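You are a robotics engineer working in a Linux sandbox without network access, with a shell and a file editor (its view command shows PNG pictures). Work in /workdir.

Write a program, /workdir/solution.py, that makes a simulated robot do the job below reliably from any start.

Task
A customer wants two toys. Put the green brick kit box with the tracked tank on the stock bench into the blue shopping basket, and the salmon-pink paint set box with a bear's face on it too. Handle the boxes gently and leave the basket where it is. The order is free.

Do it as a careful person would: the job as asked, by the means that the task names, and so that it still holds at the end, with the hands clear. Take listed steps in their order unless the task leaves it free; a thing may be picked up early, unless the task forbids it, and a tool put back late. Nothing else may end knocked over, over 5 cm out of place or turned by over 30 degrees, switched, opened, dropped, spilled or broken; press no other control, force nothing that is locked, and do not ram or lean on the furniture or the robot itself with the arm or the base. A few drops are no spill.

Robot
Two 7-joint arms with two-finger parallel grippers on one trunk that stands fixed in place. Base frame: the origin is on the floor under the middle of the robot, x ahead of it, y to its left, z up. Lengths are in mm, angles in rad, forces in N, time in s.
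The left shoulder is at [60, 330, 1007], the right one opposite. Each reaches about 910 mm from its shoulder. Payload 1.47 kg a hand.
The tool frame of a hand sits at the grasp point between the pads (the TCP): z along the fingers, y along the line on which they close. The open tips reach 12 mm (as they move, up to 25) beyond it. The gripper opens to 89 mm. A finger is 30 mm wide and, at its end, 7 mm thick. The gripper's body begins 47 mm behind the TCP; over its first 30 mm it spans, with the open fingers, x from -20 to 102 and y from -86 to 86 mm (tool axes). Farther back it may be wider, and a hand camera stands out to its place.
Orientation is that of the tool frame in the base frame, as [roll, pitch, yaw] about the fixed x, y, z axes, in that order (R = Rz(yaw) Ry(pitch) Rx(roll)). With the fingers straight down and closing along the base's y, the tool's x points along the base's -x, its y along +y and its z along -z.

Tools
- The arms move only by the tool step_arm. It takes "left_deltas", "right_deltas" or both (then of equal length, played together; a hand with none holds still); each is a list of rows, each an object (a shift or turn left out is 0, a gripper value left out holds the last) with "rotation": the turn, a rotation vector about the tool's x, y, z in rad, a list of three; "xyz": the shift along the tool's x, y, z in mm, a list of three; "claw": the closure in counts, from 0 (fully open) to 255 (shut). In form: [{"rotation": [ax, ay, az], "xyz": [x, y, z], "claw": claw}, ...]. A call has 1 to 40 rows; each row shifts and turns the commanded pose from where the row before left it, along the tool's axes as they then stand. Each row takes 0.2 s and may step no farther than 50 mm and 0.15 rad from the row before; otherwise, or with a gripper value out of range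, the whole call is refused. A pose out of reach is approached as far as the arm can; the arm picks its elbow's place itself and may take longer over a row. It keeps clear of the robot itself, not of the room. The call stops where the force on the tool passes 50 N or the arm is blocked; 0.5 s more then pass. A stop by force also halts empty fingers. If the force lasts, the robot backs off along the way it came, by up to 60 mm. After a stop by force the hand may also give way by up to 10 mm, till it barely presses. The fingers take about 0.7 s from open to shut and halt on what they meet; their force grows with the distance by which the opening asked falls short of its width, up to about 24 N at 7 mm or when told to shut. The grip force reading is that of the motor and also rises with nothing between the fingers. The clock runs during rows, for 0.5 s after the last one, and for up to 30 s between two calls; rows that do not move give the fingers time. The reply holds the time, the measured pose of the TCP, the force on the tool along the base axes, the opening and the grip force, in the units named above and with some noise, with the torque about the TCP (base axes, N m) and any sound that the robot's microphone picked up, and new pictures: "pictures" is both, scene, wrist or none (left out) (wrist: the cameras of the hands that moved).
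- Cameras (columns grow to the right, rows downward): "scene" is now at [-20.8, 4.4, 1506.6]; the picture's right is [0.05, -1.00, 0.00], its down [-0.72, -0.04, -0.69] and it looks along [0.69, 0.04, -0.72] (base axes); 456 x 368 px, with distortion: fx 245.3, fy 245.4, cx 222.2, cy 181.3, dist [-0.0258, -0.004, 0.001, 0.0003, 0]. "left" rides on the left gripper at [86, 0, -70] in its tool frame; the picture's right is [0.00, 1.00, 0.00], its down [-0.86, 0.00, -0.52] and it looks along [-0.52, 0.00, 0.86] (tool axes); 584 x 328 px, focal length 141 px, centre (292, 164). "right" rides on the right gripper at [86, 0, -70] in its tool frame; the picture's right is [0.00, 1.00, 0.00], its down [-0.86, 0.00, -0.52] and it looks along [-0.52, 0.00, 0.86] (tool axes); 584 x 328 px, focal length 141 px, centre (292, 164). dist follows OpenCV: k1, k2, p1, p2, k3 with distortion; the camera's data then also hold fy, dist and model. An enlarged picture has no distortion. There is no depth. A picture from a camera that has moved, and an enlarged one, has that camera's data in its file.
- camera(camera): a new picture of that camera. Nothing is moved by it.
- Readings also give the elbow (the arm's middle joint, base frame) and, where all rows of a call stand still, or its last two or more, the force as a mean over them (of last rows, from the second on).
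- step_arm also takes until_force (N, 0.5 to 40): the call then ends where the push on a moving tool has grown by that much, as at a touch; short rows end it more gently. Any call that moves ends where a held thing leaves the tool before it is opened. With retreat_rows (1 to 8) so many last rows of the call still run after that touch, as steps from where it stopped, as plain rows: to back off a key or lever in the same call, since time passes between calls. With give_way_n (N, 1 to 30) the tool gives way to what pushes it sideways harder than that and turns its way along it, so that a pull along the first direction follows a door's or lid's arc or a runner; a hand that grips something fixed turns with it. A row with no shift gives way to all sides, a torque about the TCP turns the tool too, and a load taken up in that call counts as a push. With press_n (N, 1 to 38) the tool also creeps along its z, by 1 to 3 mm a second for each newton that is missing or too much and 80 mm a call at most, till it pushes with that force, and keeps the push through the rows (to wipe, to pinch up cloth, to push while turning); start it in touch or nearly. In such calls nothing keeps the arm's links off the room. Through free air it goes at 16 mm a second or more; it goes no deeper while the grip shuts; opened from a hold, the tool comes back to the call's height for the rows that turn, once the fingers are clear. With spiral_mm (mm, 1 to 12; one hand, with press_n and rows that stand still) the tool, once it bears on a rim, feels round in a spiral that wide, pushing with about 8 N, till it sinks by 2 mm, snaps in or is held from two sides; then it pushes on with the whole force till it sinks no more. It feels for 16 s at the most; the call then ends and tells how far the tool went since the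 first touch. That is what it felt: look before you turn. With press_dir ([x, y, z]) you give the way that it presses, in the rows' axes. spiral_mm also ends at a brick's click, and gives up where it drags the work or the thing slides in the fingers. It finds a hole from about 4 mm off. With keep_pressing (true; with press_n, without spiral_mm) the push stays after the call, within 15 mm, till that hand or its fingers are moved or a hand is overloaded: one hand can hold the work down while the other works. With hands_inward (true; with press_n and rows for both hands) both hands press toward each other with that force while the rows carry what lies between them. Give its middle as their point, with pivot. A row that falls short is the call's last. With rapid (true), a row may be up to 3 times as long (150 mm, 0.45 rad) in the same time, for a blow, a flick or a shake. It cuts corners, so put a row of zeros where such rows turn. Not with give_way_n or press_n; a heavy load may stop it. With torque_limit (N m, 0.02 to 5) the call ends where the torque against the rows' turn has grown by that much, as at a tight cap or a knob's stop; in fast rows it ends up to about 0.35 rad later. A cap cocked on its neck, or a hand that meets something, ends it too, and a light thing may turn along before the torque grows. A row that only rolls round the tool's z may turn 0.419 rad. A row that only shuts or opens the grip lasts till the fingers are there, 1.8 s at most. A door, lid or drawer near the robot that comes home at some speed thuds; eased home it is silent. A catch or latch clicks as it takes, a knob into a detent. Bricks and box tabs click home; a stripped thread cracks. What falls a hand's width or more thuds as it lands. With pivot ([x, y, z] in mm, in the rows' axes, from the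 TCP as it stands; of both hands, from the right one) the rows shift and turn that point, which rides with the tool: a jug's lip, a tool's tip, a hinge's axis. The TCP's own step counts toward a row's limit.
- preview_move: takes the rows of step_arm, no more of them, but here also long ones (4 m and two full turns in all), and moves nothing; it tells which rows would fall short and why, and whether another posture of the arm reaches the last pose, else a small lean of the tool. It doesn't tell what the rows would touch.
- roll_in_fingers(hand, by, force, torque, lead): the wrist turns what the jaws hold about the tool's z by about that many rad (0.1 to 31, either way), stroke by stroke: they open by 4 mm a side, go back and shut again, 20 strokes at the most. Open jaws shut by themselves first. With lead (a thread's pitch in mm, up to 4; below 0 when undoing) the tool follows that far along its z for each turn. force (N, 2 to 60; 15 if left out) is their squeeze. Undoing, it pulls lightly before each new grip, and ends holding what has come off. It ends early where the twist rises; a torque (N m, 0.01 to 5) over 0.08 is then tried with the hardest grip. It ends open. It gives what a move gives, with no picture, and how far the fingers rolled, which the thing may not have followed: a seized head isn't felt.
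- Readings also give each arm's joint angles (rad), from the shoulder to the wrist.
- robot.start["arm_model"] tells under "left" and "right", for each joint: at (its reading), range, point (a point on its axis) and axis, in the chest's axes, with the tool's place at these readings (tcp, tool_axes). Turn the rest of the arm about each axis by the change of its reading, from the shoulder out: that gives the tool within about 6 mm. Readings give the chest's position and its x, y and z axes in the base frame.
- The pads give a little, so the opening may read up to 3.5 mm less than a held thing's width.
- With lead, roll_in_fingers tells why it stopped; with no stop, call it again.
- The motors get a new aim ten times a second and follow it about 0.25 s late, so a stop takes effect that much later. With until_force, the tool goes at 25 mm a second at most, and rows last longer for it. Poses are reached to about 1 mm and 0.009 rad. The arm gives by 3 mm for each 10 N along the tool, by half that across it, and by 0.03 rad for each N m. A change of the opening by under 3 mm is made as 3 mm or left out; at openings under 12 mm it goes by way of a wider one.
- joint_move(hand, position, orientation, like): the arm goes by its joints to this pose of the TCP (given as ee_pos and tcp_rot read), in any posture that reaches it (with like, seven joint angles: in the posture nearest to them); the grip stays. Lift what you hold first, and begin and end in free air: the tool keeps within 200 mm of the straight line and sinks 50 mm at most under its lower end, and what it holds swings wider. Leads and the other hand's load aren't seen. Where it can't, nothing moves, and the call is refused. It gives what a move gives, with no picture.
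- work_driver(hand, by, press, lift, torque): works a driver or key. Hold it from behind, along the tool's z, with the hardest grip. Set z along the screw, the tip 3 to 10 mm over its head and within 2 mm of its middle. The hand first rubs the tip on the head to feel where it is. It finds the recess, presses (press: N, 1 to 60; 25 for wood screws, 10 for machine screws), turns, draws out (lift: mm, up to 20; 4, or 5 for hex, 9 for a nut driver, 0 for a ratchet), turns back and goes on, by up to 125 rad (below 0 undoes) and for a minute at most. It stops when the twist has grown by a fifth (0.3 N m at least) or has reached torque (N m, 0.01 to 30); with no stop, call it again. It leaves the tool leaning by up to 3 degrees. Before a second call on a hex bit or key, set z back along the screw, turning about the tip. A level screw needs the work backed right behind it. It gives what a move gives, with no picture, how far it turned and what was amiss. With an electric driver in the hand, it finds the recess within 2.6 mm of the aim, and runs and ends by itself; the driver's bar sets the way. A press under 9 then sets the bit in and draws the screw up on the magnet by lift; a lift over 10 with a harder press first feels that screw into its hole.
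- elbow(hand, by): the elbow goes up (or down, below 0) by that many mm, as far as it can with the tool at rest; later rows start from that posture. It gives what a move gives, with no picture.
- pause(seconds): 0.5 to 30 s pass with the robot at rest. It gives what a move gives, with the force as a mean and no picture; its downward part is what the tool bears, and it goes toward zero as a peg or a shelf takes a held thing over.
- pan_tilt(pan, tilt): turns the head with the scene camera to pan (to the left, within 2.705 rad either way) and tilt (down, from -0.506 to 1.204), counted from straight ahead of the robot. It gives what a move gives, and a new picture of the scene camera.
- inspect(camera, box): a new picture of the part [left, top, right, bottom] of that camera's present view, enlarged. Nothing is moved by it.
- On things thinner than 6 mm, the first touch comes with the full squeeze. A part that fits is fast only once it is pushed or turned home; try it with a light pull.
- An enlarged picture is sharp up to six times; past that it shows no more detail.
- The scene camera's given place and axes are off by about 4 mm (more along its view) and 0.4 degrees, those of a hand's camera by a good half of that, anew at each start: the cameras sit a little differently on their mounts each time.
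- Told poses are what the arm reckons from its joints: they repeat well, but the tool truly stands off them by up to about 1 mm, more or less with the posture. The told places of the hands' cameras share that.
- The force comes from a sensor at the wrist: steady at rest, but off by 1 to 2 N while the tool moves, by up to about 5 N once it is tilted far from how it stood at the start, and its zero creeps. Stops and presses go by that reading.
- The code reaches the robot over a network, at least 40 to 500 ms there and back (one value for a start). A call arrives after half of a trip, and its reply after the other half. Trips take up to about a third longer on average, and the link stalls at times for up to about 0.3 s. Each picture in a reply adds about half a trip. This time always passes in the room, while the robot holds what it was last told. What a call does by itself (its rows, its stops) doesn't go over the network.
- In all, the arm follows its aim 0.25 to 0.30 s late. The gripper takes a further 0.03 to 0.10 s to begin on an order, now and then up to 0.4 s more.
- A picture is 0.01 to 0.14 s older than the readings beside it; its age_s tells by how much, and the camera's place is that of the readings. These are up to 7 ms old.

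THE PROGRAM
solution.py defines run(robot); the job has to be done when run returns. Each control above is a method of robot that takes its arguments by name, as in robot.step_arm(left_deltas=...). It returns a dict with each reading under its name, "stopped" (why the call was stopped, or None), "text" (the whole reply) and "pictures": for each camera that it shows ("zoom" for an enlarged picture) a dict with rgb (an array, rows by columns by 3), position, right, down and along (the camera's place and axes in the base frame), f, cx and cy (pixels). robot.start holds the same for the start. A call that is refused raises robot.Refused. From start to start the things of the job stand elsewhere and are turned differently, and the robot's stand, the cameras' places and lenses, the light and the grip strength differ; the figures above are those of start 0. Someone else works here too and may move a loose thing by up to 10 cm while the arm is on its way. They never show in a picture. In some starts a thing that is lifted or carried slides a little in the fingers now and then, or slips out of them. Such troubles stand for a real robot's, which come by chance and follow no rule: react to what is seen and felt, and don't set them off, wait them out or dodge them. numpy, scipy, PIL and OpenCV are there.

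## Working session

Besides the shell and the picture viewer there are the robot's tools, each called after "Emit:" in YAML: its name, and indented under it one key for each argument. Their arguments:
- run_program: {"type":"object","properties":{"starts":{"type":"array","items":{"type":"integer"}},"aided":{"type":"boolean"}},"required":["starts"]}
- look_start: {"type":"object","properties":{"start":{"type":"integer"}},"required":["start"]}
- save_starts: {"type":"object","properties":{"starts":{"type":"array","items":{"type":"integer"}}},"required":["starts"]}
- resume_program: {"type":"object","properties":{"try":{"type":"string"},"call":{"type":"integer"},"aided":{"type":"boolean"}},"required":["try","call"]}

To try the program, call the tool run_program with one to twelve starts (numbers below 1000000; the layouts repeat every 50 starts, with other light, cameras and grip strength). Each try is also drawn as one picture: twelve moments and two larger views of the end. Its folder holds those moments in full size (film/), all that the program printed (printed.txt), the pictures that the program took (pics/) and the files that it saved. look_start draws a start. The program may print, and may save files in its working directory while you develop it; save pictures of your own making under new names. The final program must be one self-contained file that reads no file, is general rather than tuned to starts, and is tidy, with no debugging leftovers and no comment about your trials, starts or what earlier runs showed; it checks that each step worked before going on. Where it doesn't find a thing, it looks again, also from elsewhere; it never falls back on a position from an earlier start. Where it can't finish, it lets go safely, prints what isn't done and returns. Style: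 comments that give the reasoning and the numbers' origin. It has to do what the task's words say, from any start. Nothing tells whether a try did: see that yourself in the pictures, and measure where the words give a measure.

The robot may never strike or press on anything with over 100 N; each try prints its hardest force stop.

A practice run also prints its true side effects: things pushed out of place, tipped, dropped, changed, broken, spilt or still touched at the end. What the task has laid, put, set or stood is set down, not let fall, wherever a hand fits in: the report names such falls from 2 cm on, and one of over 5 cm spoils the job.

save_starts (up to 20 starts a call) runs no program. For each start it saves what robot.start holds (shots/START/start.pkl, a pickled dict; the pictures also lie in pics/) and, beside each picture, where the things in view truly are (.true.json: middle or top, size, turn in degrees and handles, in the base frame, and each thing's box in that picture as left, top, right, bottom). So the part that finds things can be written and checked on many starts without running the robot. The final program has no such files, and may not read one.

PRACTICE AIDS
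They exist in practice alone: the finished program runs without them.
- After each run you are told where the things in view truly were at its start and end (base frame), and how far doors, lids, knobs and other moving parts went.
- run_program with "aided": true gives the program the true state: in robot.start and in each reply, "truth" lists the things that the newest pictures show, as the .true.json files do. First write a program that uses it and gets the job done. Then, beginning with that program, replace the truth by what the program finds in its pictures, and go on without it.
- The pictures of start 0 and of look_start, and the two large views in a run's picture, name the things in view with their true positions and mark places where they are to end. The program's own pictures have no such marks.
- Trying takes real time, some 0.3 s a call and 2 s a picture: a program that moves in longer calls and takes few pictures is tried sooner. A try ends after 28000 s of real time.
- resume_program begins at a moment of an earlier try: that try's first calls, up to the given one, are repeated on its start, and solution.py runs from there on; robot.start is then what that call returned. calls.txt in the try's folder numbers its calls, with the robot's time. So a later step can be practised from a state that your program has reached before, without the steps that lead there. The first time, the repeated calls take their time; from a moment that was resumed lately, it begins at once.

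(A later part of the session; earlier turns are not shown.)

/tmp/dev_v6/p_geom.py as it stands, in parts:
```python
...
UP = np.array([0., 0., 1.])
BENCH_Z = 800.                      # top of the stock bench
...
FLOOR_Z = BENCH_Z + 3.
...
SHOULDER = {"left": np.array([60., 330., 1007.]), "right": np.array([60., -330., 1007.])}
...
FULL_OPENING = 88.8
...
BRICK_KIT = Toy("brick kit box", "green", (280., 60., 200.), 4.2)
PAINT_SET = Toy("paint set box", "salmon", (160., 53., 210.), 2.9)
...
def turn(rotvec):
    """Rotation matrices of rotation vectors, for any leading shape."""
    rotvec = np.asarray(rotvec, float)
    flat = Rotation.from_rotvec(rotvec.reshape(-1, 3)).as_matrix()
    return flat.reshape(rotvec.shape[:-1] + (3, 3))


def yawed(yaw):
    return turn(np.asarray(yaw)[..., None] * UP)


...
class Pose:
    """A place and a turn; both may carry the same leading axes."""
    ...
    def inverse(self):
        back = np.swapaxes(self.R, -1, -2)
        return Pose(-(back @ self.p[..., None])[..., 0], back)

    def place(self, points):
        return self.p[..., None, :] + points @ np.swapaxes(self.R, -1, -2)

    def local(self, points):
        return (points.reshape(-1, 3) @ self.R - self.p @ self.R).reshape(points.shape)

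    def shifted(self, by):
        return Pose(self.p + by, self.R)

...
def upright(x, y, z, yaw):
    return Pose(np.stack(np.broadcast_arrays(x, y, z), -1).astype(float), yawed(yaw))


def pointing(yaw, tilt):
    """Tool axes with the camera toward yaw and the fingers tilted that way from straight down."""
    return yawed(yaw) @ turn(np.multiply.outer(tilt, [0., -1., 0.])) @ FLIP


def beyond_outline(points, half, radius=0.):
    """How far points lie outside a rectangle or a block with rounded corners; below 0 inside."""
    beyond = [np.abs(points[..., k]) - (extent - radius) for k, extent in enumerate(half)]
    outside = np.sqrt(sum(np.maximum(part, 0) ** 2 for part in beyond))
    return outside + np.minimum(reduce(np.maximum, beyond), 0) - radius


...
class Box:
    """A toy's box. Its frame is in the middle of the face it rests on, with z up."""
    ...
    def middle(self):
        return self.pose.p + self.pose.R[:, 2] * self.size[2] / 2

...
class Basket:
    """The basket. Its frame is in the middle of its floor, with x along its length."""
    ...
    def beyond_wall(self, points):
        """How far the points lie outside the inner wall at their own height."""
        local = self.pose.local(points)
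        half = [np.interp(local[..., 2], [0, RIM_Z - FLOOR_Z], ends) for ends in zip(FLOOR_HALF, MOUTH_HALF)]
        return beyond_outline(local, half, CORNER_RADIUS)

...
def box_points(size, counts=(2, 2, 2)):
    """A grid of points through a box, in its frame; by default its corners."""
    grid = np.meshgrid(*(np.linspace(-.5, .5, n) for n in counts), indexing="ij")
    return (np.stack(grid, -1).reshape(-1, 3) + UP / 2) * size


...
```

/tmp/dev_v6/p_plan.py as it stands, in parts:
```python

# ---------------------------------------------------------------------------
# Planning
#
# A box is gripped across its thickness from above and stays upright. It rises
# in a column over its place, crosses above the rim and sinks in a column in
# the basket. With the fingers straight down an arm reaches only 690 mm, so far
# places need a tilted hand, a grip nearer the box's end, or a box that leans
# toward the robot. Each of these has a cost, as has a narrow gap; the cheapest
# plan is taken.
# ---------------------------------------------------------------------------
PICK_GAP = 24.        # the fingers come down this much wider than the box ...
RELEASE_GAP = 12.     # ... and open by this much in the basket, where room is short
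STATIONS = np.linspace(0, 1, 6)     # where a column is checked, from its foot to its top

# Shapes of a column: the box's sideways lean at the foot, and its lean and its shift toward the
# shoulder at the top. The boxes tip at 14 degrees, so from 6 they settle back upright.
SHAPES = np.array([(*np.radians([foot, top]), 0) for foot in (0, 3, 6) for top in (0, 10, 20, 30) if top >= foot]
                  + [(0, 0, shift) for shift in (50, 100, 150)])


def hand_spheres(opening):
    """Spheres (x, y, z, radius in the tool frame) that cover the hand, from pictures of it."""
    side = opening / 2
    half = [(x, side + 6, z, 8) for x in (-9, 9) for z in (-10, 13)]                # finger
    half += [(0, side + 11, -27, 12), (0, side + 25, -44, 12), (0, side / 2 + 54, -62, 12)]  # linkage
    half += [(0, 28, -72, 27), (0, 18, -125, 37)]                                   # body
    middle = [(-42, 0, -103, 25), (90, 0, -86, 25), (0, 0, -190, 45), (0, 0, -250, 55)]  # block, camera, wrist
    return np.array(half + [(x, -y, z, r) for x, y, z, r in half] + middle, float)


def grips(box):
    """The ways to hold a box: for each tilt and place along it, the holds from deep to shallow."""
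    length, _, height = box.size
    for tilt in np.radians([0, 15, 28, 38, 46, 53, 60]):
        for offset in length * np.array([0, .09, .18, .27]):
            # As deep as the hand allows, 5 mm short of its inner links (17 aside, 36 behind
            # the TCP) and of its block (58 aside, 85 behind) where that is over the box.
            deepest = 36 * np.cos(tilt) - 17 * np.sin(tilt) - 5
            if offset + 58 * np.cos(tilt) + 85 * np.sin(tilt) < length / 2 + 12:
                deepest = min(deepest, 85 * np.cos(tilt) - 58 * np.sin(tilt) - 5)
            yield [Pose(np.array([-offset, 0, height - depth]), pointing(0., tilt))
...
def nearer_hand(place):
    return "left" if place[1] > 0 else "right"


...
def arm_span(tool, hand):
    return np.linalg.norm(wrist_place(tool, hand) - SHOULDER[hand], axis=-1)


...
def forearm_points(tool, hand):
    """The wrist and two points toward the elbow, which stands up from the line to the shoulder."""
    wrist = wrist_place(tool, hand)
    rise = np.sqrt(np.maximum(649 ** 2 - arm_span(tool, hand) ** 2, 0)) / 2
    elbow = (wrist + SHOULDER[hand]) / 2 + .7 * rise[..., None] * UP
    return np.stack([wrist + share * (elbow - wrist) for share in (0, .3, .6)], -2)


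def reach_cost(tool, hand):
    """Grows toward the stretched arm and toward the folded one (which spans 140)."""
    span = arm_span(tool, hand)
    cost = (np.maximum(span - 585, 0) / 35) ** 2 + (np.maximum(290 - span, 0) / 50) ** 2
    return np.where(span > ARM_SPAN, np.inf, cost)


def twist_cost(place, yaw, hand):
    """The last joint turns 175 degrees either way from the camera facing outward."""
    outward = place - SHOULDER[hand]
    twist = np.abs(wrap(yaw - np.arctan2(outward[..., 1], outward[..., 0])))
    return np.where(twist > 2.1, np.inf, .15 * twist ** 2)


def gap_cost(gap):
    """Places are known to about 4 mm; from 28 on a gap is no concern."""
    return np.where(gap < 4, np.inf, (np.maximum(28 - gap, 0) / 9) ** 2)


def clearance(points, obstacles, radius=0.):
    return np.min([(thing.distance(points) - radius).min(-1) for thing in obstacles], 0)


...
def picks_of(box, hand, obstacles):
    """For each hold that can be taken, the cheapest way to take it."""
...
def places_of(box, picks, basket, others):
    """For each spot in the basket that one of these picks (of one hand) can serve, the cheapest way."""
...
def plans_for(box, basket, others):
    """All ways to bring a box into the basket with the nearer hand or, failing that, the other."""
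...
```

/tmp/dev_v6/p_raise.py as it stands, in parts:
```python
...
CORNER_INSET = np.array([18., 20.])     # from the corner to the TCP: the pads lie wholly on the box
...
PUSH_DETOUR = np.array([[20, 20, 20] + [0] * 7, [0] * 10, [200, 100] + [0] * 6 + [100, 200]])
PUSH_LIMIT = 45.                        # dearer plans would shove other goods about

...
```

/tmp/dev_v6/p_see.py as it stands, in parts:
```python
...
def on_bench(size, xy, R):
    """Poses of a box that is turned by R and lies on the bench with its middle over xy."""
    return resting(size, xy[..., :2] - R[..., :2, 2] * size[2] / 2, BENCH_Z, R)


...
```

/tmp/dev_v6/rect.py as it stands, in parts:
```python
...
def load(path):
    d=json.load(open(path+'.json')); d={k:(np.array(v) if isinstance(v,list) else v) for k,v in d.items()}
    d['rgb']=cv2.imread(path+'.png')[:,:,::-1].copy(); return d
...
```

View /workdir/runs/047_start43/film.png

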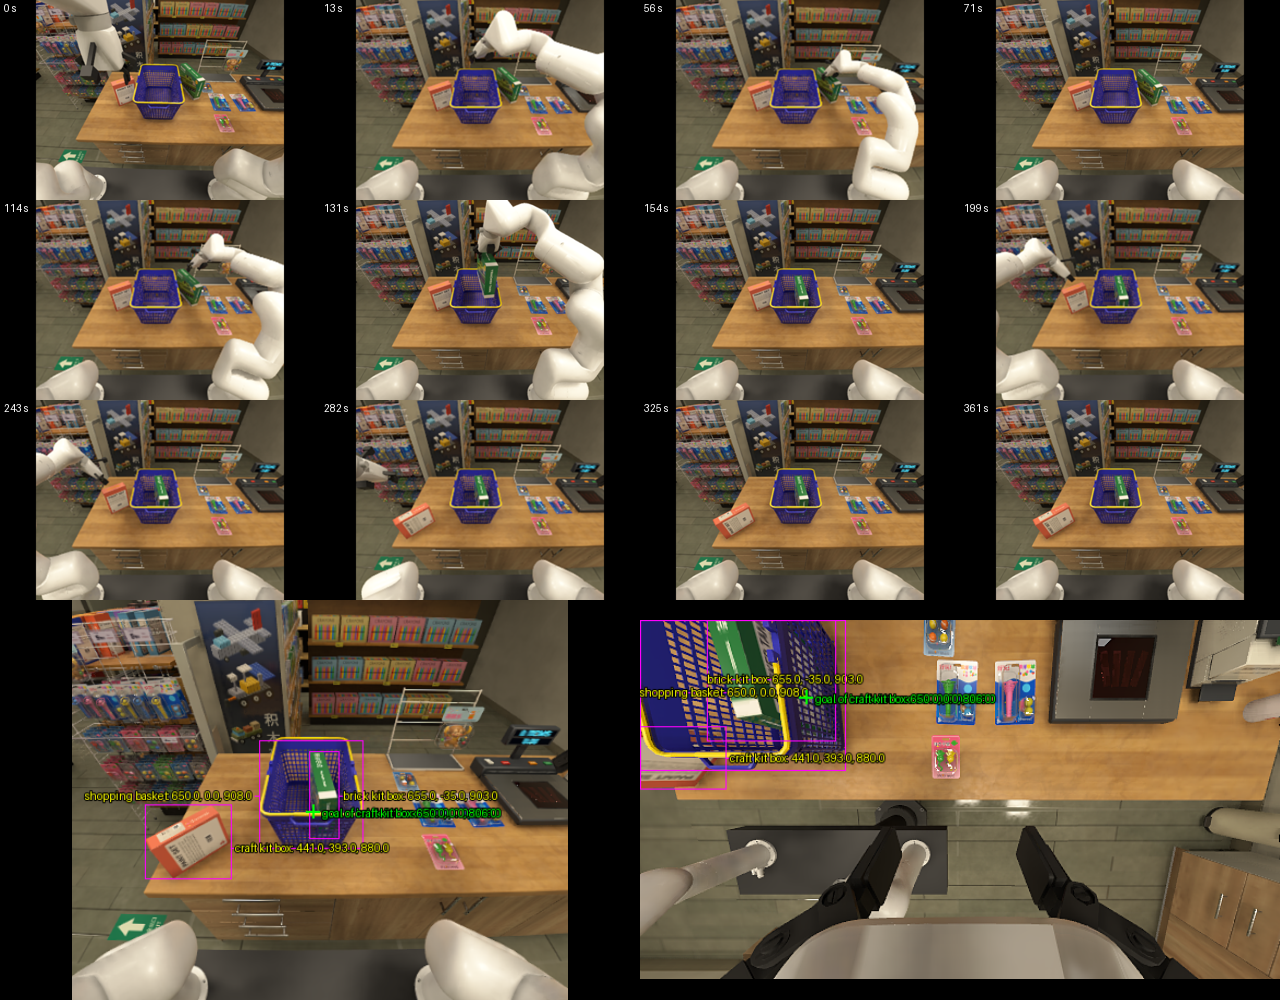

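View /workdir/runs/047_start45/film.png

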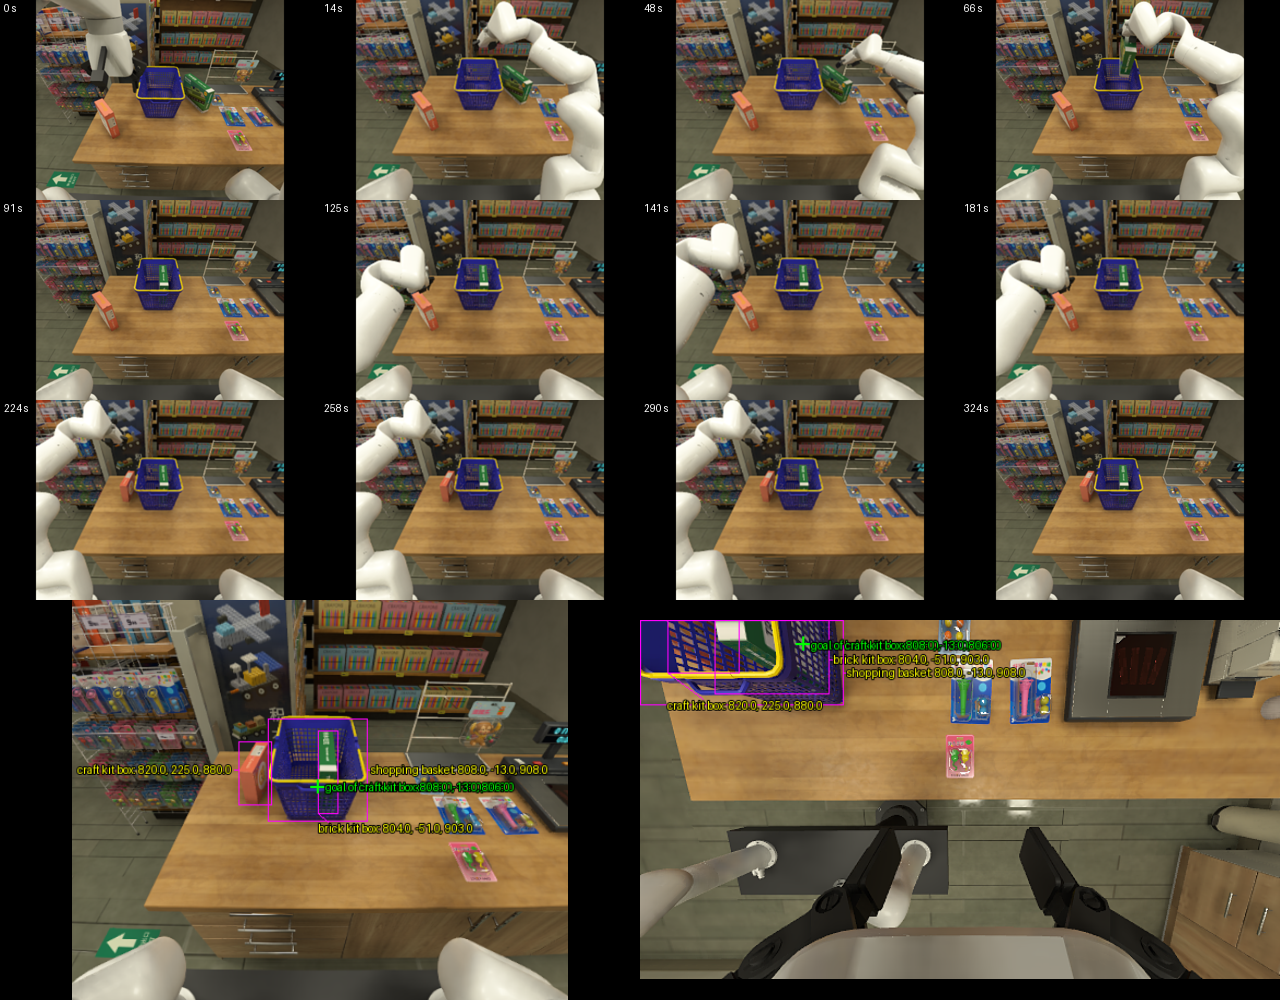

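```bash
cd /workdir && cat runs/047_start43/calls.txt | cut -c1-150 | head -130; cat dev/t_falls.py; cat /tmp/t5.py dev/t_pics.py
```

```text
1 3.1 s joint_move
2 7.3 s joint_move
3 8.4 s pan_tilt
4 13.4 s step_arm
5 13.5 s camera
6 29.6 s step_arm
7 29.6 s camera
8 50.2 s step_arm
9 50.2 s camera
10 51.4 s step_arm
11 52.4 s step_arm
12 55.6 s step_arm
13 55.7 s camera
14 57.6 s step_arm
15 57.6 s camera
16 59.3 s step_arm
17 61.0 s step_arm
18 62.5 s step_arm
19 63.2 s step_arm
20 64.6 s step_arm
21 69.0 s step_arm
22 70.3 s joint_move
23 71.4 s pan_tilt
24 76.4 s step_arm
25 76.4 s camera
26 92.0 s step_arm
27 92.0 s camera
28 113.5 s step_arm
29 113.6 s camera
30 115.0 s step_arm
31 116.0 s step_arm
32 119.2 s step_arm
33 119.2 s camera
34 121.2 s step_arm
35 121.2 s camera
36 123.0 s step_arm
37 126.5 s step_arm
38 126.6 s camera
39 130.2 s step_arm
40 130.2 s camera
41 131.1 s camera
42 131.2 s camera
43 142.9 s step_arm
44 143.9 s step_arm
45 145.5 s step_arm
46 146.6 s step_arm
47 147.6 s step_arm
48 152.0 s step_arm
49 152.8 s joint_move
50 153.9 s pan_tilt
51 159.1 s step_arm
52 159.2 s camera
53 173.9 s step_arm
54 174.0 s camera
55 188.3 s step_arm
56 188.4 s camera
57 190.0 s step_arm
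58 191.0 s step_arm
59 194.4 s step_arm
60 194.4 s camera
61 196.4 s step_arm
62 196.4 s camera
63 198.0 s step_arm
64 199.5 s step_arm
65 201.1 s step_arm
66 201.9 s step_arm
67 203.3 s step_arm
68 206.5 s step_arm
69 207.5 s joint_move
70 208.6 s pan_tilt
71 214.0 s step_arm
72 214.0 s camera
73 229.8 s step_arm
74 229.9 s camera
75 243.0 s step_arm
76 243.1 s camera
77 244.3 s step_arm
78 245.5 s step_arm
79 248.7 s step_arm
80 248.7 s camera
81 250.6 s step_arm
82 250.7 s camera
83 252.3 s step_arm
84 255.7 s step_arm
85 255.8 s camera
86 257.6 s step_arm
87 259.8 s joint_move
88 260.9 s pan_tilt
89 263.6 s step_arm
90 268.0 s step_arm
91 268.1 s camera
92 281.5 s step_arm
93 281.6 s camera
94 291.5 s joint_move
95 292.5 s pan_tilt
96 297.5 s step_arm
97 297.5 s camera
98 313.5 s step_arm
99 313.6 s camera
100 324.0 s joint_move
101 325.1 s pan_tilt
102 330.0 s step_arm
103 330.1 s camera
104 340.4 s step_arm
105 340.5 s camera
106 346.8 s joint_move
107 347.9 s pan_tilt
108 352.5 s step_arm
109 352.6 s camera
110 361.5 s joint_move
# plausible falls on the known layouts: is there a way to stand the box up?
import sys,os,pickle,time; import numpy as np
exec(''.join(open(f).read() for f in ('dev/p_geom.py','dev/p_see.py','dev/p_plan.py',os.environ.get('RAISE','dev/p_raise.py'))))
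from multiprocessing import Pool
np.set_printoptions(precision=0,suppress=True)
LAY,CL=pickle.load(open('dev/layouts.pkl','rb'))
def cases():
    for n,(b,k,p) in sorted(LAY.items()):
        rng=np.random.default_rng(n); basket=Basket(upright(k[0],k[1],FLOOR_Z,np.radians(k[2])))
        for toy,t in ((BRICK_KIT,b),(PAINT_SET,p)):
            for side in (-1,1):
                size=np.array(toy.size); yaw=np.radians(t[2]); c=np.array([*t[:2],0])+yawed(yaw)[:,1]*side*110+np.append(rng.normal(0,20,2),0)-[25,0,0]; yaw+=rng.normal(0,.15)
                for i in range(200):
                    box=Box(toy,size,on_bench(size,c,yawed(yaw)@FLAT))
                    if basket.beyond_wall(box.pose.place(box_points(size,(9,2,9)))).min()>12: break
                    c=c+2*unit((c-basket.pose.p)*[1,1,0])
                cl=CL+[0,min(0,b[1]+322)*.7,0]
                tag='basket' if i else 'free'
                if (beyond_outline(as_slab(box).pose.local(cl),size[[0,2]]/2)<-10).any(): tag='packs'
                if c[0]<320 or c[0]>1000 or c[1]>560: tag='off'
                if i>60: tag='leans'
                other=[Box(PAINT_SET,np.array(PAINT_SET.size),upright(p[0],p[1],BENCH_Z,np.radians(p[2])))] if toy is BRICK_KIT else []
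                yield f'{n}{toy.colour[0]}{side:+d}',tag,box,[replace(basket,solid=True)]+other,cl
def work(a):
    name,tag,box,obs,cl=a
    if tag not in('basket','free'): return name,tag,None,0,box.middle[:2]
    t0=time.time(); slab=as_slab(box); hand=nearer_hand(box.middle); cl=cl[np.abs(cl[:,1]-box.middle[1])<400]
    if len(cl)==0: cl=np.zeros((1,3))
    path,cost=best_push(slab,hand,obs,299,cl); cost=min(cost,raising_costs(slab.size,slab.pose,hand,299))
    return name,tag,cost if cost<PUSH_LIMIT else np.inf,time.time()-t0,box.middle[:2]
if __name__=='__main__':
    R=Pool(2).map(work,list(cases()),1); pickle.dump(R,open(sys.argv[1],'wb'))
    for tag in ('free','basket','packs','off','leans'):
        for c in 'gs':
            r=[x for x in R if x[1]==tag and c in x[0]]
            print(tag,c,len(r),'' if tag not in('free','basket') else f'solved {sum(np.isfinite(x[2]) for x in r)} tmax {max(x[3] for x in r):.0f} '+' '.join(f'{x[0]}{x[4]}' for x in r if not np.isfinite(x[2])))
import sys; sys.path.insert(0,'dev')
from t_pics import *; from t_pics import _d
from multiprocessing import Pool
cv2.setNumThreads(1)
def work(run):
    names=sorted(os.path.basename(p)[:-4] for p in glob.glob(f'runs/{run}/pics/*.png'))[3:]; out=[run]
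    sets=[(a,b) for a,b in zip(names,names[1:]) if a.endswith('scene') and int(b[:3])-int(a[:3])>1]
    for s in sets:
        vs=views_of(run,s); k=find_basket(vs[1]); l='  '+s[0][:3]+' '+str(k.pose.p[:2].round())
        for toy in (BRICK_KIT,PAINT_SET):
            b=find_box(vs,toy,k); l+=' | '+_d(b)+(' %.2f'%agreement(vs,b,k) if b else '')
        out.append(l.replace('.0','').replace('tilt 0 ',''))
    return '\n'.join(out)
print('\n'.join(Pool(2).map(work,[os.path.basename(p) for p in sorted(glob.glob('runs/'+sys.argv[1]+'*'))])))
import sys, json, glob, os; sys.path.insert(0,'/workdir')
import numpy as np, cv2
exec(''.join(open('dev/'+f).read() for f in ('p_geom.py',os.environ.get('SEE','p_see.py'))))
np.set_printoptions(precision=1, suppress=True)
def pic(run,name):
    d=json.load(open(f'runs/{run}/pics/{name}.json')); d={k:(np.array(v) if isinstance(v,list) else v) for k,v in d.items()}
    d['rgb']=cv2.imread(f'runs/{run}/pics/{name}.png')[...,::-1].copy(); return d
def views_of(run,names):
    W={c:View(pic(run,'000_'+c)).wood for c in ('scene','left','right')}
    return [View(pic(run,n),W[n[4:]]) for n in names]
def _d(b): return 'None' if b is None else f"{b.middle if isinstance(b, Box) else b.pose.p} yaw {np.degrees(b.pose.yaw):.1f} tilt {np.degrees(np.arccos(np.clip(b.pose.R[2,2],-1,1))):.0f}" + (f" h{b.size[2]:.0f}" if isinstance(b, Box) else '')
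if __name__=='__main__':
    run=sys.argv[1]
    _a=agreement
    def agreement(v,b,k):
        r=_a(v,b,k); print('   cand %.2f'%r,_d(b), 'holds',k.holds(b)); return r
    _r=refit_box
    def refit_box(v,b,k,s,w,roll=0.):
        r=_r(v,b,k,s,w,roll)
        if s<50: print('        fit %.0f'%r[1],_d(r[0]))
        return r
    for names in sys.argv[2:]:
        vs=views_of(run,names.split(',')); k=find_basket(vs[1])
        print(names,_d(k)); print('  ->',_d(find_box(vs,BRICK_KIT,k)))
```

```bash
cd /workdir && export OMP_NUM_THREADS=1 && python3 /tmp/t5.py 047_start43; python3 /tmp/t5.py 047_start45; cat > /tmp/t6.py <<'E'
import sys,time; import numpy as np
exec(''.join(open('dev/'+f).read() for f in ('p_geom.py','p_see.py','p_plan.py','p_raise.py')))
np.set_printoptions(precision=1,suppress=True)
for (px,py,pyaw),(kx,ky,kyaw),(bx,by,byaw) in (((441,393,-81+90),(650,0,0),(655,-35,-172)),((441,393,-50),(650,0,0),(655,-35,-172)),((820,225,-8),(808,-13,0),(804,-51,180))):
    basket=Basket(upright(kx,ky,FLOOR_Z,np.radians(kyaw)))
    brick=Box(BRICK_KIT,np.array(BRICK_KIT.size),upright(bx,by,FLOOR_Z,np.radians(byaw)))
    box=Box(PAINT_SET,np.array(PAINT_SET.size)[::-1],upright(px,py,BENCH_Z,np.radians(pyaw)))
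    for hand in SHOULDER:
        picks=picks_of(box,hand,[basket,brick])
        print(hand,len(picks),[ (round(p.cost,1),int(np.degrees(np.arccos(-p.hold.R[2,2])).round()),p.hold.p.round().tolist()) for p in picks][:30])
        pl=places_of(box,picks,basket,[brick]); print('  places',len(pl), min([p.cost for p in pl],default=None))
        pl=places_of(box,picks,basket,[]); print('  places w/o brick',len(pl), min([p.cost for p in pl],default=None))
E
python3 /tmp/t6.py
```

```text
047_start43
  004 [650.   1.] | [ 812.2 -264.9  900. ] yaw 20.9 h200 0.64 | [653.  265.3 905. ] yaw -58.3 h210 0.70
  030 [650.   1.] | [ 781.8 -267.7  900. ] yaw 21.1 h200 0.63 | [651.9 264.3 905. ] yaw -57.6 h210 0.78
  064 [654.   2.] | [657.9 -34.1 900. ] yaw 7 h200 0.83 | [653.5 266.7 905. ] yaw -58.6 h210 0.63
  087 [654.   2.] | [658.7 -34.9 900. ] yaw 6.9 h200 0.84 | [628.7 299.9 905. ] yaw -53.6 h210 0.76
  108 [654.   2.] | [659.  -34.9 900. ] yaw 7.6 h200 0.84 | [440.8 401.3 880. ] yaw -45.5 h160 0.88
  116 [654.   2.] | [658.5 -34.2 900. ] yaw 6.9 h200 0.84 | [443.  399.7 880. ] yaw -47.1 h160 0.88
  123 [654.   2.] | [658.8 -34.6 900. ] yaw 7.2 h200 0.84 | [441.9 400.8 880. ] yaw -45.6 h160 0.88
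  130 [654.   2.] | [658.7 -33.9 900. ] yaw 7.9 h200 0.84 | [443.  403.6 880. ] yaw -46.6 h160 0.88
047_start45
  004 [809. -14.] | [ 822.4 -305.4  900. ] yaw 26.8 h200 0.73 | [518.4 318.3 905. ] yaw 39.9 h210 0.84
  038 [809. -10.] | [803.1 -49.8 900. ] yaw -0.4 h200 0.85 | [517.7 322.4 905. ] yaw 41.7 h210 0.82
  063 [809. -10.] | [803.7 -49.9 900. ] yaw 0.5 h200 0.86 | [513.3 319.9 905. ] yaw 41.3 h210 0.82
  084 [809. -11.] | [803.8 -50.4 900. ] yaw 0.6 h200 0.85 | [819.8 229.8 880. ] yaw -8.4 h160 0.76
  093 [809. -10.] | [803.6 -49.7 900. ] yaw 0.4 h200 0.85 | [821.  229.5 880. ] yaw -8.8 h160 0.76
  100 [809. -10.] | [803.  -49.9 900. ] yaw -0.1 h200 0.86 | [820.6 230.1 880. ] yaw -9 h160 0.76
  107 [809. -10.] | [803.8 -50.2 900. ] yaw 0.3 h200 0.86 | [821.3 229.9 880. ] yaw -9.3 h160 0.76
left 27 [(np.float64(0.0), 0, [-0.0, 0.0, 129.0]), (np.float64(0.1), 0, [-19.0, 0.0, 129.0]), (np.float64(0.5), 0, [-38.0, 0.0, 129.0]), (np.float64(1.2), 0, [-57.0, 0.0, 129.0]), (np.float64(0.1), 15, [-0.0, 0.0, 135.0]), (np.float64(0.4), 15, [-19.0, 0.0, 135.0]), (np.float64(1.1), 15, [-38.0, 0.0, 135.0]), (np.float64(2.3), 15, [-57.0, 0.0, 135.0]), (np.float64(1.8), 28, [-0.0, 0.0, 141.0]), (np.float64(2.8), 28, [-19.0, 0.0, 141.0]), (np.float64(4.2), 28, [-38.0, 0.0, 141.0]), (np.float64(6.0), 28, [-57.0, 0.0, 141.0]), (np.float64(4.9), 38, [-0.0, 0.0, 147.0]), (np.float64(6.4), 38, [-19.0, 0.0, 147.0]), (np.float64(8.3), 38, [-38.0, 0.0, 147.0]), (np.float64(10.7), 38, [-57.0, 0.0, 147.0]), (np.float64(8.1), 46, [-0.0, 0.0, 152.0]), (np.float64(10.1), 46, [-19.0, 0.0, 152.0]), (np.float64(12.5), 46, [-38.0, 0.0, 152.0]), (np.float64(15.3), 46, [-57.0, 0.0, 152.0]), (np.float64(11.8), 53, [-0.0, 0.0, 160.0]), (np.float64(13.4), 53, [-19.0, 0.0, 157.0]), (np.float64(16.3),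 53, [-38.0, 0.0, 157.0]), (np.float64(19.5), 53, [-57.0, 0.0, 157.0]), (np.float64(16.4), 60, [-19.0, 0.0, 162.0]), (np.float64(19.6), 60, [-38.0, 0.0, 162.0]), (np.float64(23.3), 60, [-57.0, 0.0, 162.0])]
  places 0 None
  places w/o brick 996 1.102063057040314
right 18 [(np.float64(1074.2), 28, [-19.0, 0.0, 141.0]), (np.float64(547.5), 28, [-38.0, 0.0, 141.0]), (np.float64(18.3), 28, [-57.0, 0.0, 141.0]), (np.float64(17.7), 38, [-0.0, 0.0, 147.0]), (np.float64(17.2), 38, [-19.0, 0.0, 147.0]), (np.float64(11.4), 38, [-38.0, 0.0, 147.0]), (np.float64(11.4), 38, [-57.0, 0.0, 147.0]), (np.float64(11.5), 46, [-0.0, 0.0, 152.0]), (np.float64(11.1), 46, [-19.0, 0.0, 152.0]), (np.float64(11.1), 46, [-38.0, 0.0, 152.0]), (np.float64(11.4), 46, [-57.0, 0.0, 152.0]), (np.float64(12.3), 53, [-0.0, 0.0, 160.0]), (np.float64(11.3), 53, [-19.0, 0.0, 157.0]), (np.float64(6.1), 53, [-38.0, 0.0, 157.0]), (np.float64(6.3), 53, [-57.0, 0.0, 157.0]), (np.float64(6.8), 60, [-19.0, 0.0, 162.0]), (np.float64(6.7), 60, [-38.0, 0.0, 162.0]), (np.float64(6.9), 60, [-57.0, 0.0, 162.0])]
  places 0 None
  places w/o brick 928 8.737281933563319
left 27 [(np.float64(0.2), 0, [-0.0, 0.0, 129.0]), (np.float64(0.3), 0, [-19.0, 0.0, 129.0]), (np.float64(0.7), 0, [-38.0, 0.0, 129.0]), (np.float64(1.4), 0, [-57.0, 0.0, 129.0]), (np.float64(0.3), 15, [-0.0, 0.0, 135.0]), (np.float64(0.4), 15, [-19.0, 0.0, 135.0]), (np.float64(0.8), 15, [-38.0, 0.0, 135.0]), (np.float64(1.5), 15, [-57.0, 0.0, 135.0]), (np.float64(0.7), 28, [-0.0, 0.0, 141.0]), (np.float64(0.9), 28, [-19.0, 0.0, 141.0]), (np.float64(1.3), 28, [-38.0, 0.0, 141.0]), (np.float64(1.9), 28, [-57.0, 0.0, 141.0]), (np.float64(1.4), 38, [-0.0, 0.0, 147.0]), (np.float64(1.6), 38, [-19.0, 0.0, 147.0]), (np.float64(2.0), 38, [-38.0, 0.0, 147.0]), (np.float64(2.6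), 38, [-57.0, 0.0, 147.0]), (np.float64(2.3), 46, [-0.0, 0.0, 152.0]), (np.float64(2.5), 46, [-19.0, 0.0, 152.0]), (np.float64(2.8), 46, [-38.0, 0.0, 152.0]), (np.float64(3.5), 46, [-57.0, 0.0, 152.0]), (np.float64(4.1), 53, [-0.0, 0.0, 160.0]), (np.float64(3.4), 53, [-19.0, 0.0, 157.0]), (np.float64(3.8), 53, [-38.0, 0.0, 157.0]), (np.float64(4.4), 53, [-57.0, 0.0, 157.0]), (np.float64(4.6), 60, [-19.0, 0.0, 162.0]), (np.float64(5.0), 60, [-38.0, 0.0, 162.0]), (np.float64(5.6), 60, [-57.0, 0.0, 162.0])]
  places 0 None
  places w/o brick 996 0.7846562524110121
right 11 [(np.float64(1074.7), 38, [-0.0, 0.0, 147.0]), (np.float64(1071.7), 38, [-19.0, 0.0, 147.0]), (np.float64(548.5), 38, [-38.0, 0.0, 147.0]), (np.float64(548.8), 38, [-57.0, 0.0, 147.0]), (np.float64(549.8), 46, [-0.0, 0.0, 152.0]), (np.float64(20.1), 46, [-19.0, 0.0, 152.0]), (np.float64(20.1), 46, [-38.0, 0.0, 152.0]), (np.float64(20.4), 46, [-57.0, 0.0, 152.0]), (np.float64(1073.6), 53, [-0.0, 0.0, 160.0]), (np.float64(1070.4), 53, [-38.0, 0.0, 157.0]), (np.float64(1070.7), 53, [-57.0, 0.0, 157.0])]
  places 0 None
  places w/o brick 916 20.943176491146804
left 22 [(np.float64(5.4), 15, [-19.0, 0.0, 135.0]), (np.float64(4.1), 15, [-38.0, 0.0, 135.0]), (np.float64(3.7), 15, [-57.0, 0.0, 135.0]), (np.float64(4.3), 28, [-0.0, 0.0, 141.0]), (np.float64(3.7), 28, [-19.0, 0.0, 141.0]), (np.float64(3.3), 28, [-38.0, 0.0, 141.0]), (np.float64(3.5), 28, [-57.0, 0.0, 141.0]), (np.float64(4.3), 38, [-0.0, 0.0, 147.0]), (np.float64(3.8), 38, [-19.0, 0.0, 147.0]), (np.float64(3.5), 38, [-38.0, 0.0, 147.0]), (np.float64(3.7), 38, [-57.0, 0.0, 147.0]), (np.float64(4.6), 46, [-0.0, 0.0, 152.0]), (np.float64(4.1), 46, [-19.0, 0.0, 152.0]), (np.float64(3.9), 46, [-38.0, 0.0, 152.0]), (np.float64(4.1), 46, [-57.0, 0.0, 152.0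]), (np.float64(6.1), 53, [-0.0, 0.0, 160.0]), (np.float64(4.6), 53, [-19.0, 0.0, 157.0]), (np.float64(4.6), 53, [-38.0, 0.0, 157.0]), (np.float64(4.9), 53, [-57.0, 0.0, 157.0]), (np.float64(5.6), 60, [-19.0, 0.0, 162.0]), (np.float64(5.5), 60, [-38.0, 0.0, 162.0]), (np.float64(5.9), 60, [-57.0, 0.0, 162.0])]
  places 0 None
  places w/o brick 761 4.748202257977202
right 0 []
  places 0 None
  places w/o brick 0 None
```

```bash
cd /workdir && cat dev/ed.py && python3 - <<'E'
import sys; sys.path.insert(0,'dev')
from ed import *
R='dev/p_raise.py'
s=open(R).read()
s+='''

# ---------------------------------------------------------------------------
# Planning for a box that has landed on another of its narrow sides
#
# The two boxes go in side by side only at about the same height; otherwise the
# hand that sets the lower one down would meet the higher. So the hand takes a
# top corner and gives the box a quarter turn, on its way to a free place.
# ---------------------------------------------------------------------------
TURN_STATIONS = np.linspace(0, 1, 9)
TURN_HOVER = 15.        # over the bench: more than the error of the grip, and no height to fall from


def turning_ways(box, edge, flip, end):
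    """The box's poses and yaws on its ways to places on its side of the bench, while one end swings up."""
    x, y, swivel = (grid.reshape(-1, 1) for grid in np.meshgrid(
        edge + np.arange(130, 450, 50), np.copysign(np.arange(150, 450, 50), box.middle[1]), np.linspace(-1.5, 1.5, 7)))
    xy = box.middle[:2] + TURN_STATIONS[:, None] * (np.stack([x, y], -1) - box.middle[:2])
    yaws = box.pose.yaw + flip + swivel * TURN_STATIONS
    R = yawed(yaws) @ turn(np.outer(TURN_STATIONS, [0, -end * np.pi / 2, 0]))
    return on_bench(box.size, xy, R).shifted(TURN_HOVER * UP), upright(xy[..., 0], xy[..., 1], BENCH_Z, yaws)


def quarter_turn(box, hand, obstacles, edge, clutter):
    """The tool's poses for the cheapest turn, from the grip on; None if there is none."""
    best, spheres = (None, EFFORT_LIMIT), hand_spheres(FULL_OPENING)
    for flip, end in ((0, -1), (0, 1), (np.pi, -1), (np.pi, 1)):
        ways, tracks = turning_ways(box, edge, flip, end)
        gaps = clearance(ways.place(box_points(box.size, (5, 2, 4))), obstacles)
        base = gap_cost(gaps[:, 1:].min(1) + np.maximum(14 - gaps[:, 0], 0)) + gap_cost(gaps[:, -1] / 2)
        swept = beyond_outline(tracks[:, 1:].inverse().place(clutter), [box.size.max() / 2 + 20, box.size[1]]) < 0
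        base += .5 * swept.any(1).sum(1) + twist_cost(tracks.p, tracks.yaw, hand).max(1)
        base += np.linalg.norm(tracks.p[:, -1] - tracks.p[:, 0], axis=1) / 100
        # The fingers stay within 45 degrees of the corner's diagonal, which keeps the hand off the box.
        corner = np.array([end * (box.size[0] / 2 - CORNER_INSET[0]), 0, box.size[2] - CORNER_INSET[1]])
        for tilt in np.radians([0, 15, 30, 45]):
            tools = ways @ Pose(corner, pointing(0., (1 - end) * np.pi / 4 - tilt))
            gap = np.minimum(clearance(tools.place(spheres[:, :3]), obstacles, spheres[:, 3]),
                             clearance(forearm_points(tools, hand), obstacles, 55.))
            costs = base + (reach_cost(tools, hand) + .5 * gap_cost(gap + 4)).max(1)
            if costs.min() < best[1]:
                best = tools[costs.argmin()], costs.min()
    return best[0]
'''
s=s.replace('PUSH_LIMIT = 45.                        #','EFFORT_LIMIT = 45.                      #').replace('PUSH_LIMIT','EFFORT_LIMIT')
open(R,'w').write(s)
E
sed -i 's/PUSH_LIMIT/EFFORT_LIMIT/g' dev/t_falls.py; grep -n PUSH_LIMIT dev/*.py
cat > dev/t_turn.py <<'E'
# boxes on the wrong narrow side: is there a turn, and a plan afterwards?
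import sys,os,pickle,time; import numpy as np
exec(''.join(open(f).read() for f in ('dev/p_geom.py','dev/p_see.py','dev/p_plan.py','dev/p_raise.py')))
from multiprocessing import Pool
np.set_printoptions(precision=0,suppress=True)
LAY,CL=pickle.load(open('dev/layouts.pkl','rb'))
FLOOR=np.array([[x,y,800.] for x in range(320,1000,10) for y in range(560,700,10)])
def cases(N):
    for n,(b,k,p) in sorted(LAY.items())[:N]:
        rng=np.random.default_rng(n); basket=Basket(upright(k[0],k[1],FLOOR_Z,np.radians(k[2])))
        for toy,t in ((PAINT_SET,p),(PAINT_SET,p),(BRICK_KIT,b)):
            size=np.array(toy.size)[::-1]
            for i in range(200):
                c=np.array(t[:2])+rng.uniform(-1,1,2)*[160,90]; yaw=np.radians(t[2])+rng.normal(0,.6)
                box=Box(toy,size,upright(*c,BENCH_Z,yaw))
                cl=np.concatenate([CL+[0,min(0,b[1]+322)*.7,0],FLOOR])
                if c[0]>350 and basket.beyond_wall(box.pose.place(box_points(size,(9,2,9)))).min()>25 and not (beyond_outline(box.pose.local(cl),size[:2]/2)<0).any(): break
            if toy is BRICK_KIT: other=[Box(PAINT_SET,np.array(PAINT_SET.size),upright(p[0],p[1],BENCH_Z,np.radians(p[2])))]
            else: other=[Box(BRICK_KIT,np.array(BRICK_KIT.size),basket.pose@upright(0,-38,0,0.))]
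            yield f'{n}{toy.colour[0]}',box,basket,other,cl
def work(a):
    name,box,basket,other,cl=a
    t0=time.time(); hand=nearer_hand(box.middle); cl=cl[np.abs(cl[:,1]-box.middle[1])<400]
    if len(cl)==0: cl=np.zeros((1,3))
    r=quarter_turn(box,hand,[replace(basket,solid=True)]+other,299,cl); dt=time.time()-t0
    s=f'{name} {box.middle[:2]} {np.degrees(box.pose.yaw):.0f} basket {basket.pose.p[:2]} {np.degrees(basket.pose.yaw):.0f} {dt:.1f}s '
    if r is None:
        return False,s+'NO TURN; picks %d'%len(picks_of(box,hand,[basket]+other))
    hold=box.pose.shifted(TURN_HOVER*UP).inverse()@r[0]; e=r[-1]@hold.inverse(); mid=replace(box,pose=e).middle
    nb=Box(box.toy,box.size[::-1],upright(*mid[:2],BENCH_Z,np.arctan2(-e.R[0,1],e.R[1,1])))
    ok=bool(plans_for(nb,basket,other))
    return ok,s+f'-> {mid[:2]} {np.degrees(nb.pose.yaw):.0f} tilts {np.degrees(np.arccos(-r.R[[0,-1],2,2].clip(-1,1)))} span {arm_span(r,hand).min():.0f}-{arm_span(r,hand).max():.0f}'+('' if ok else ' NO PLAN')
if __name__=='__main__':
    R=Pool(2).map(work,list(cases(int(sys.argv[1]))),1)
    print(sum(r[0] for r in R),len(R))
    for ok,s in R:
        if not ok or len(sys.argv)>2: print(s)
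E
export OMP_NUM_THREADS=1; time python3 dev/t_turn.py 8 v
```

```text
def sub(f, a, b, n=1):
    s=open(f).read(); assert s.count(a)>=1, (f,a); open(f,'w').write(s.replace(a,b) if n==0 else s.replace(a,b,n))
P='dev/p_plan.py'; G='dev/p_geom.py'; J='dev/p_job.py'; S='dev/p_see.py'; D='dev/p_debug.py'
23 24
0s [739. 275.] 41 basket [819. -45.] 179 0.6s -> [679. 350.] -45 tilts [90.  0.] span 372-636
0s [540. 372.] 31 basket [819. -45.] 179 0.7s -> [529. 350.] -55 tilts [15. 75.] span 296-584
0g [ 602. -231.] 158 basket [819. -45.] 179 0.4s -> [ 529. -300.] 129 tilts [75. 15.] span 283-575
1s [468. 419.] -3 basket [526. -27.] 178 0.6s -> [479. 400.] -60 tilts [ 0. 90.] span 298-468
1s [608. 304.] 1 basket [526. -27.] 178 0.6s -> [629. 300.] -56 tilts [ 0. 90.] span 351-592
1g [ 948. -367.] 177 basket [526. -27.] 178 0.4s -> [ 579. -350.] -155 tilts [90.  0.] span 530-602
2s [498. 228.] 143 basket [650. -50.] 0 0.4s -> [479. 250.] 143 tilts [45. 45.] span 189-631
2s [679. 221.] 93 basket [650. -50.] 0 0.4s -> [629. 400.] 122 tilts [90.  0.] span 526-580
2g [ 707. -306.] -134 basket [650. -50.] 0 0.6s -> [ 529. -400.] 168 tilts [90.  0.] span 382-570
3s [499. 219.] 74 basket [739. 139.] 77 0.3s -> [479. 250.] 74 tilts [90.  0.] span 437-494
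3s [466. 231.] 51 basket [739. 139.] 77 0.3s -> [479. 250.] 51 tilts [90.  0.] span 333-455
3g [ 358. -241.] 168 basket [739. 139.] 77 0.5s -> [ 429. -250.] 139 tilts [45. 45.] span 285-574
4s [840. 401.] 43 basket [799.  26.] 5 0.5s -> [479. 400.] 72 tilts [45. 45.] span 538-594
4s [564. 418.] -14 basket [799.  26.] 5 0.5s -> [579. 400.] -43 tilts [ 0. 90.] span 321-552
4g [ 782. -332.] 103 basket [799.  26.] 5 0.4s NO TURN; picks 23
5s [766. 385.] 10 basket [570.  -4.] -6 0.5s -> [629. 400.] -47 tilts [90.  0.] span 363-589
5s [599. 250.] 23 basket [570.  -4.] -6 0.4s -> [629. 300.] -35 tilts [ 0. 90.] span 281-579
5g [ 535. -337.] 144 basket [570.  -4.] -6 0.5s -> [ 529. -350.] 115 tilts [60. 30.] span 272-595
6s [608. 192.] 157 basket [717. -45.] 178 0.2s -> [529. 250.] -117 tilts [45. 45.] span 264-579
6s [556. 308.] -120 basket [717. -45.] 178 0.5s -> [579. 300.] -148 tilts [30. 60.] span 282-581
6g [ 631. -360.] 25 basket [717. -45.] 178 0.4s -> [ 579. -350.] -32 tilts [90.  0.] span 268-599
7s [498. 320.] 161 basket [878.  14.] 88 0.5s -> [479. 300.] -113 tilts [15. 75.] span 300-550
7s [370. 213.] 136 basket [878.  14.] 88 0.3s -> [429. 200.] 107 tilts [45. 45.] span 289-554
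7g [ 468. -337.] -129 basket [878.  14.] 88 0.4s -> [ 429. -300.] 145 tilts [60. 30.] span 306-564
real	0m21.036s
user	0m36.497s
sys	0m3.441s
```

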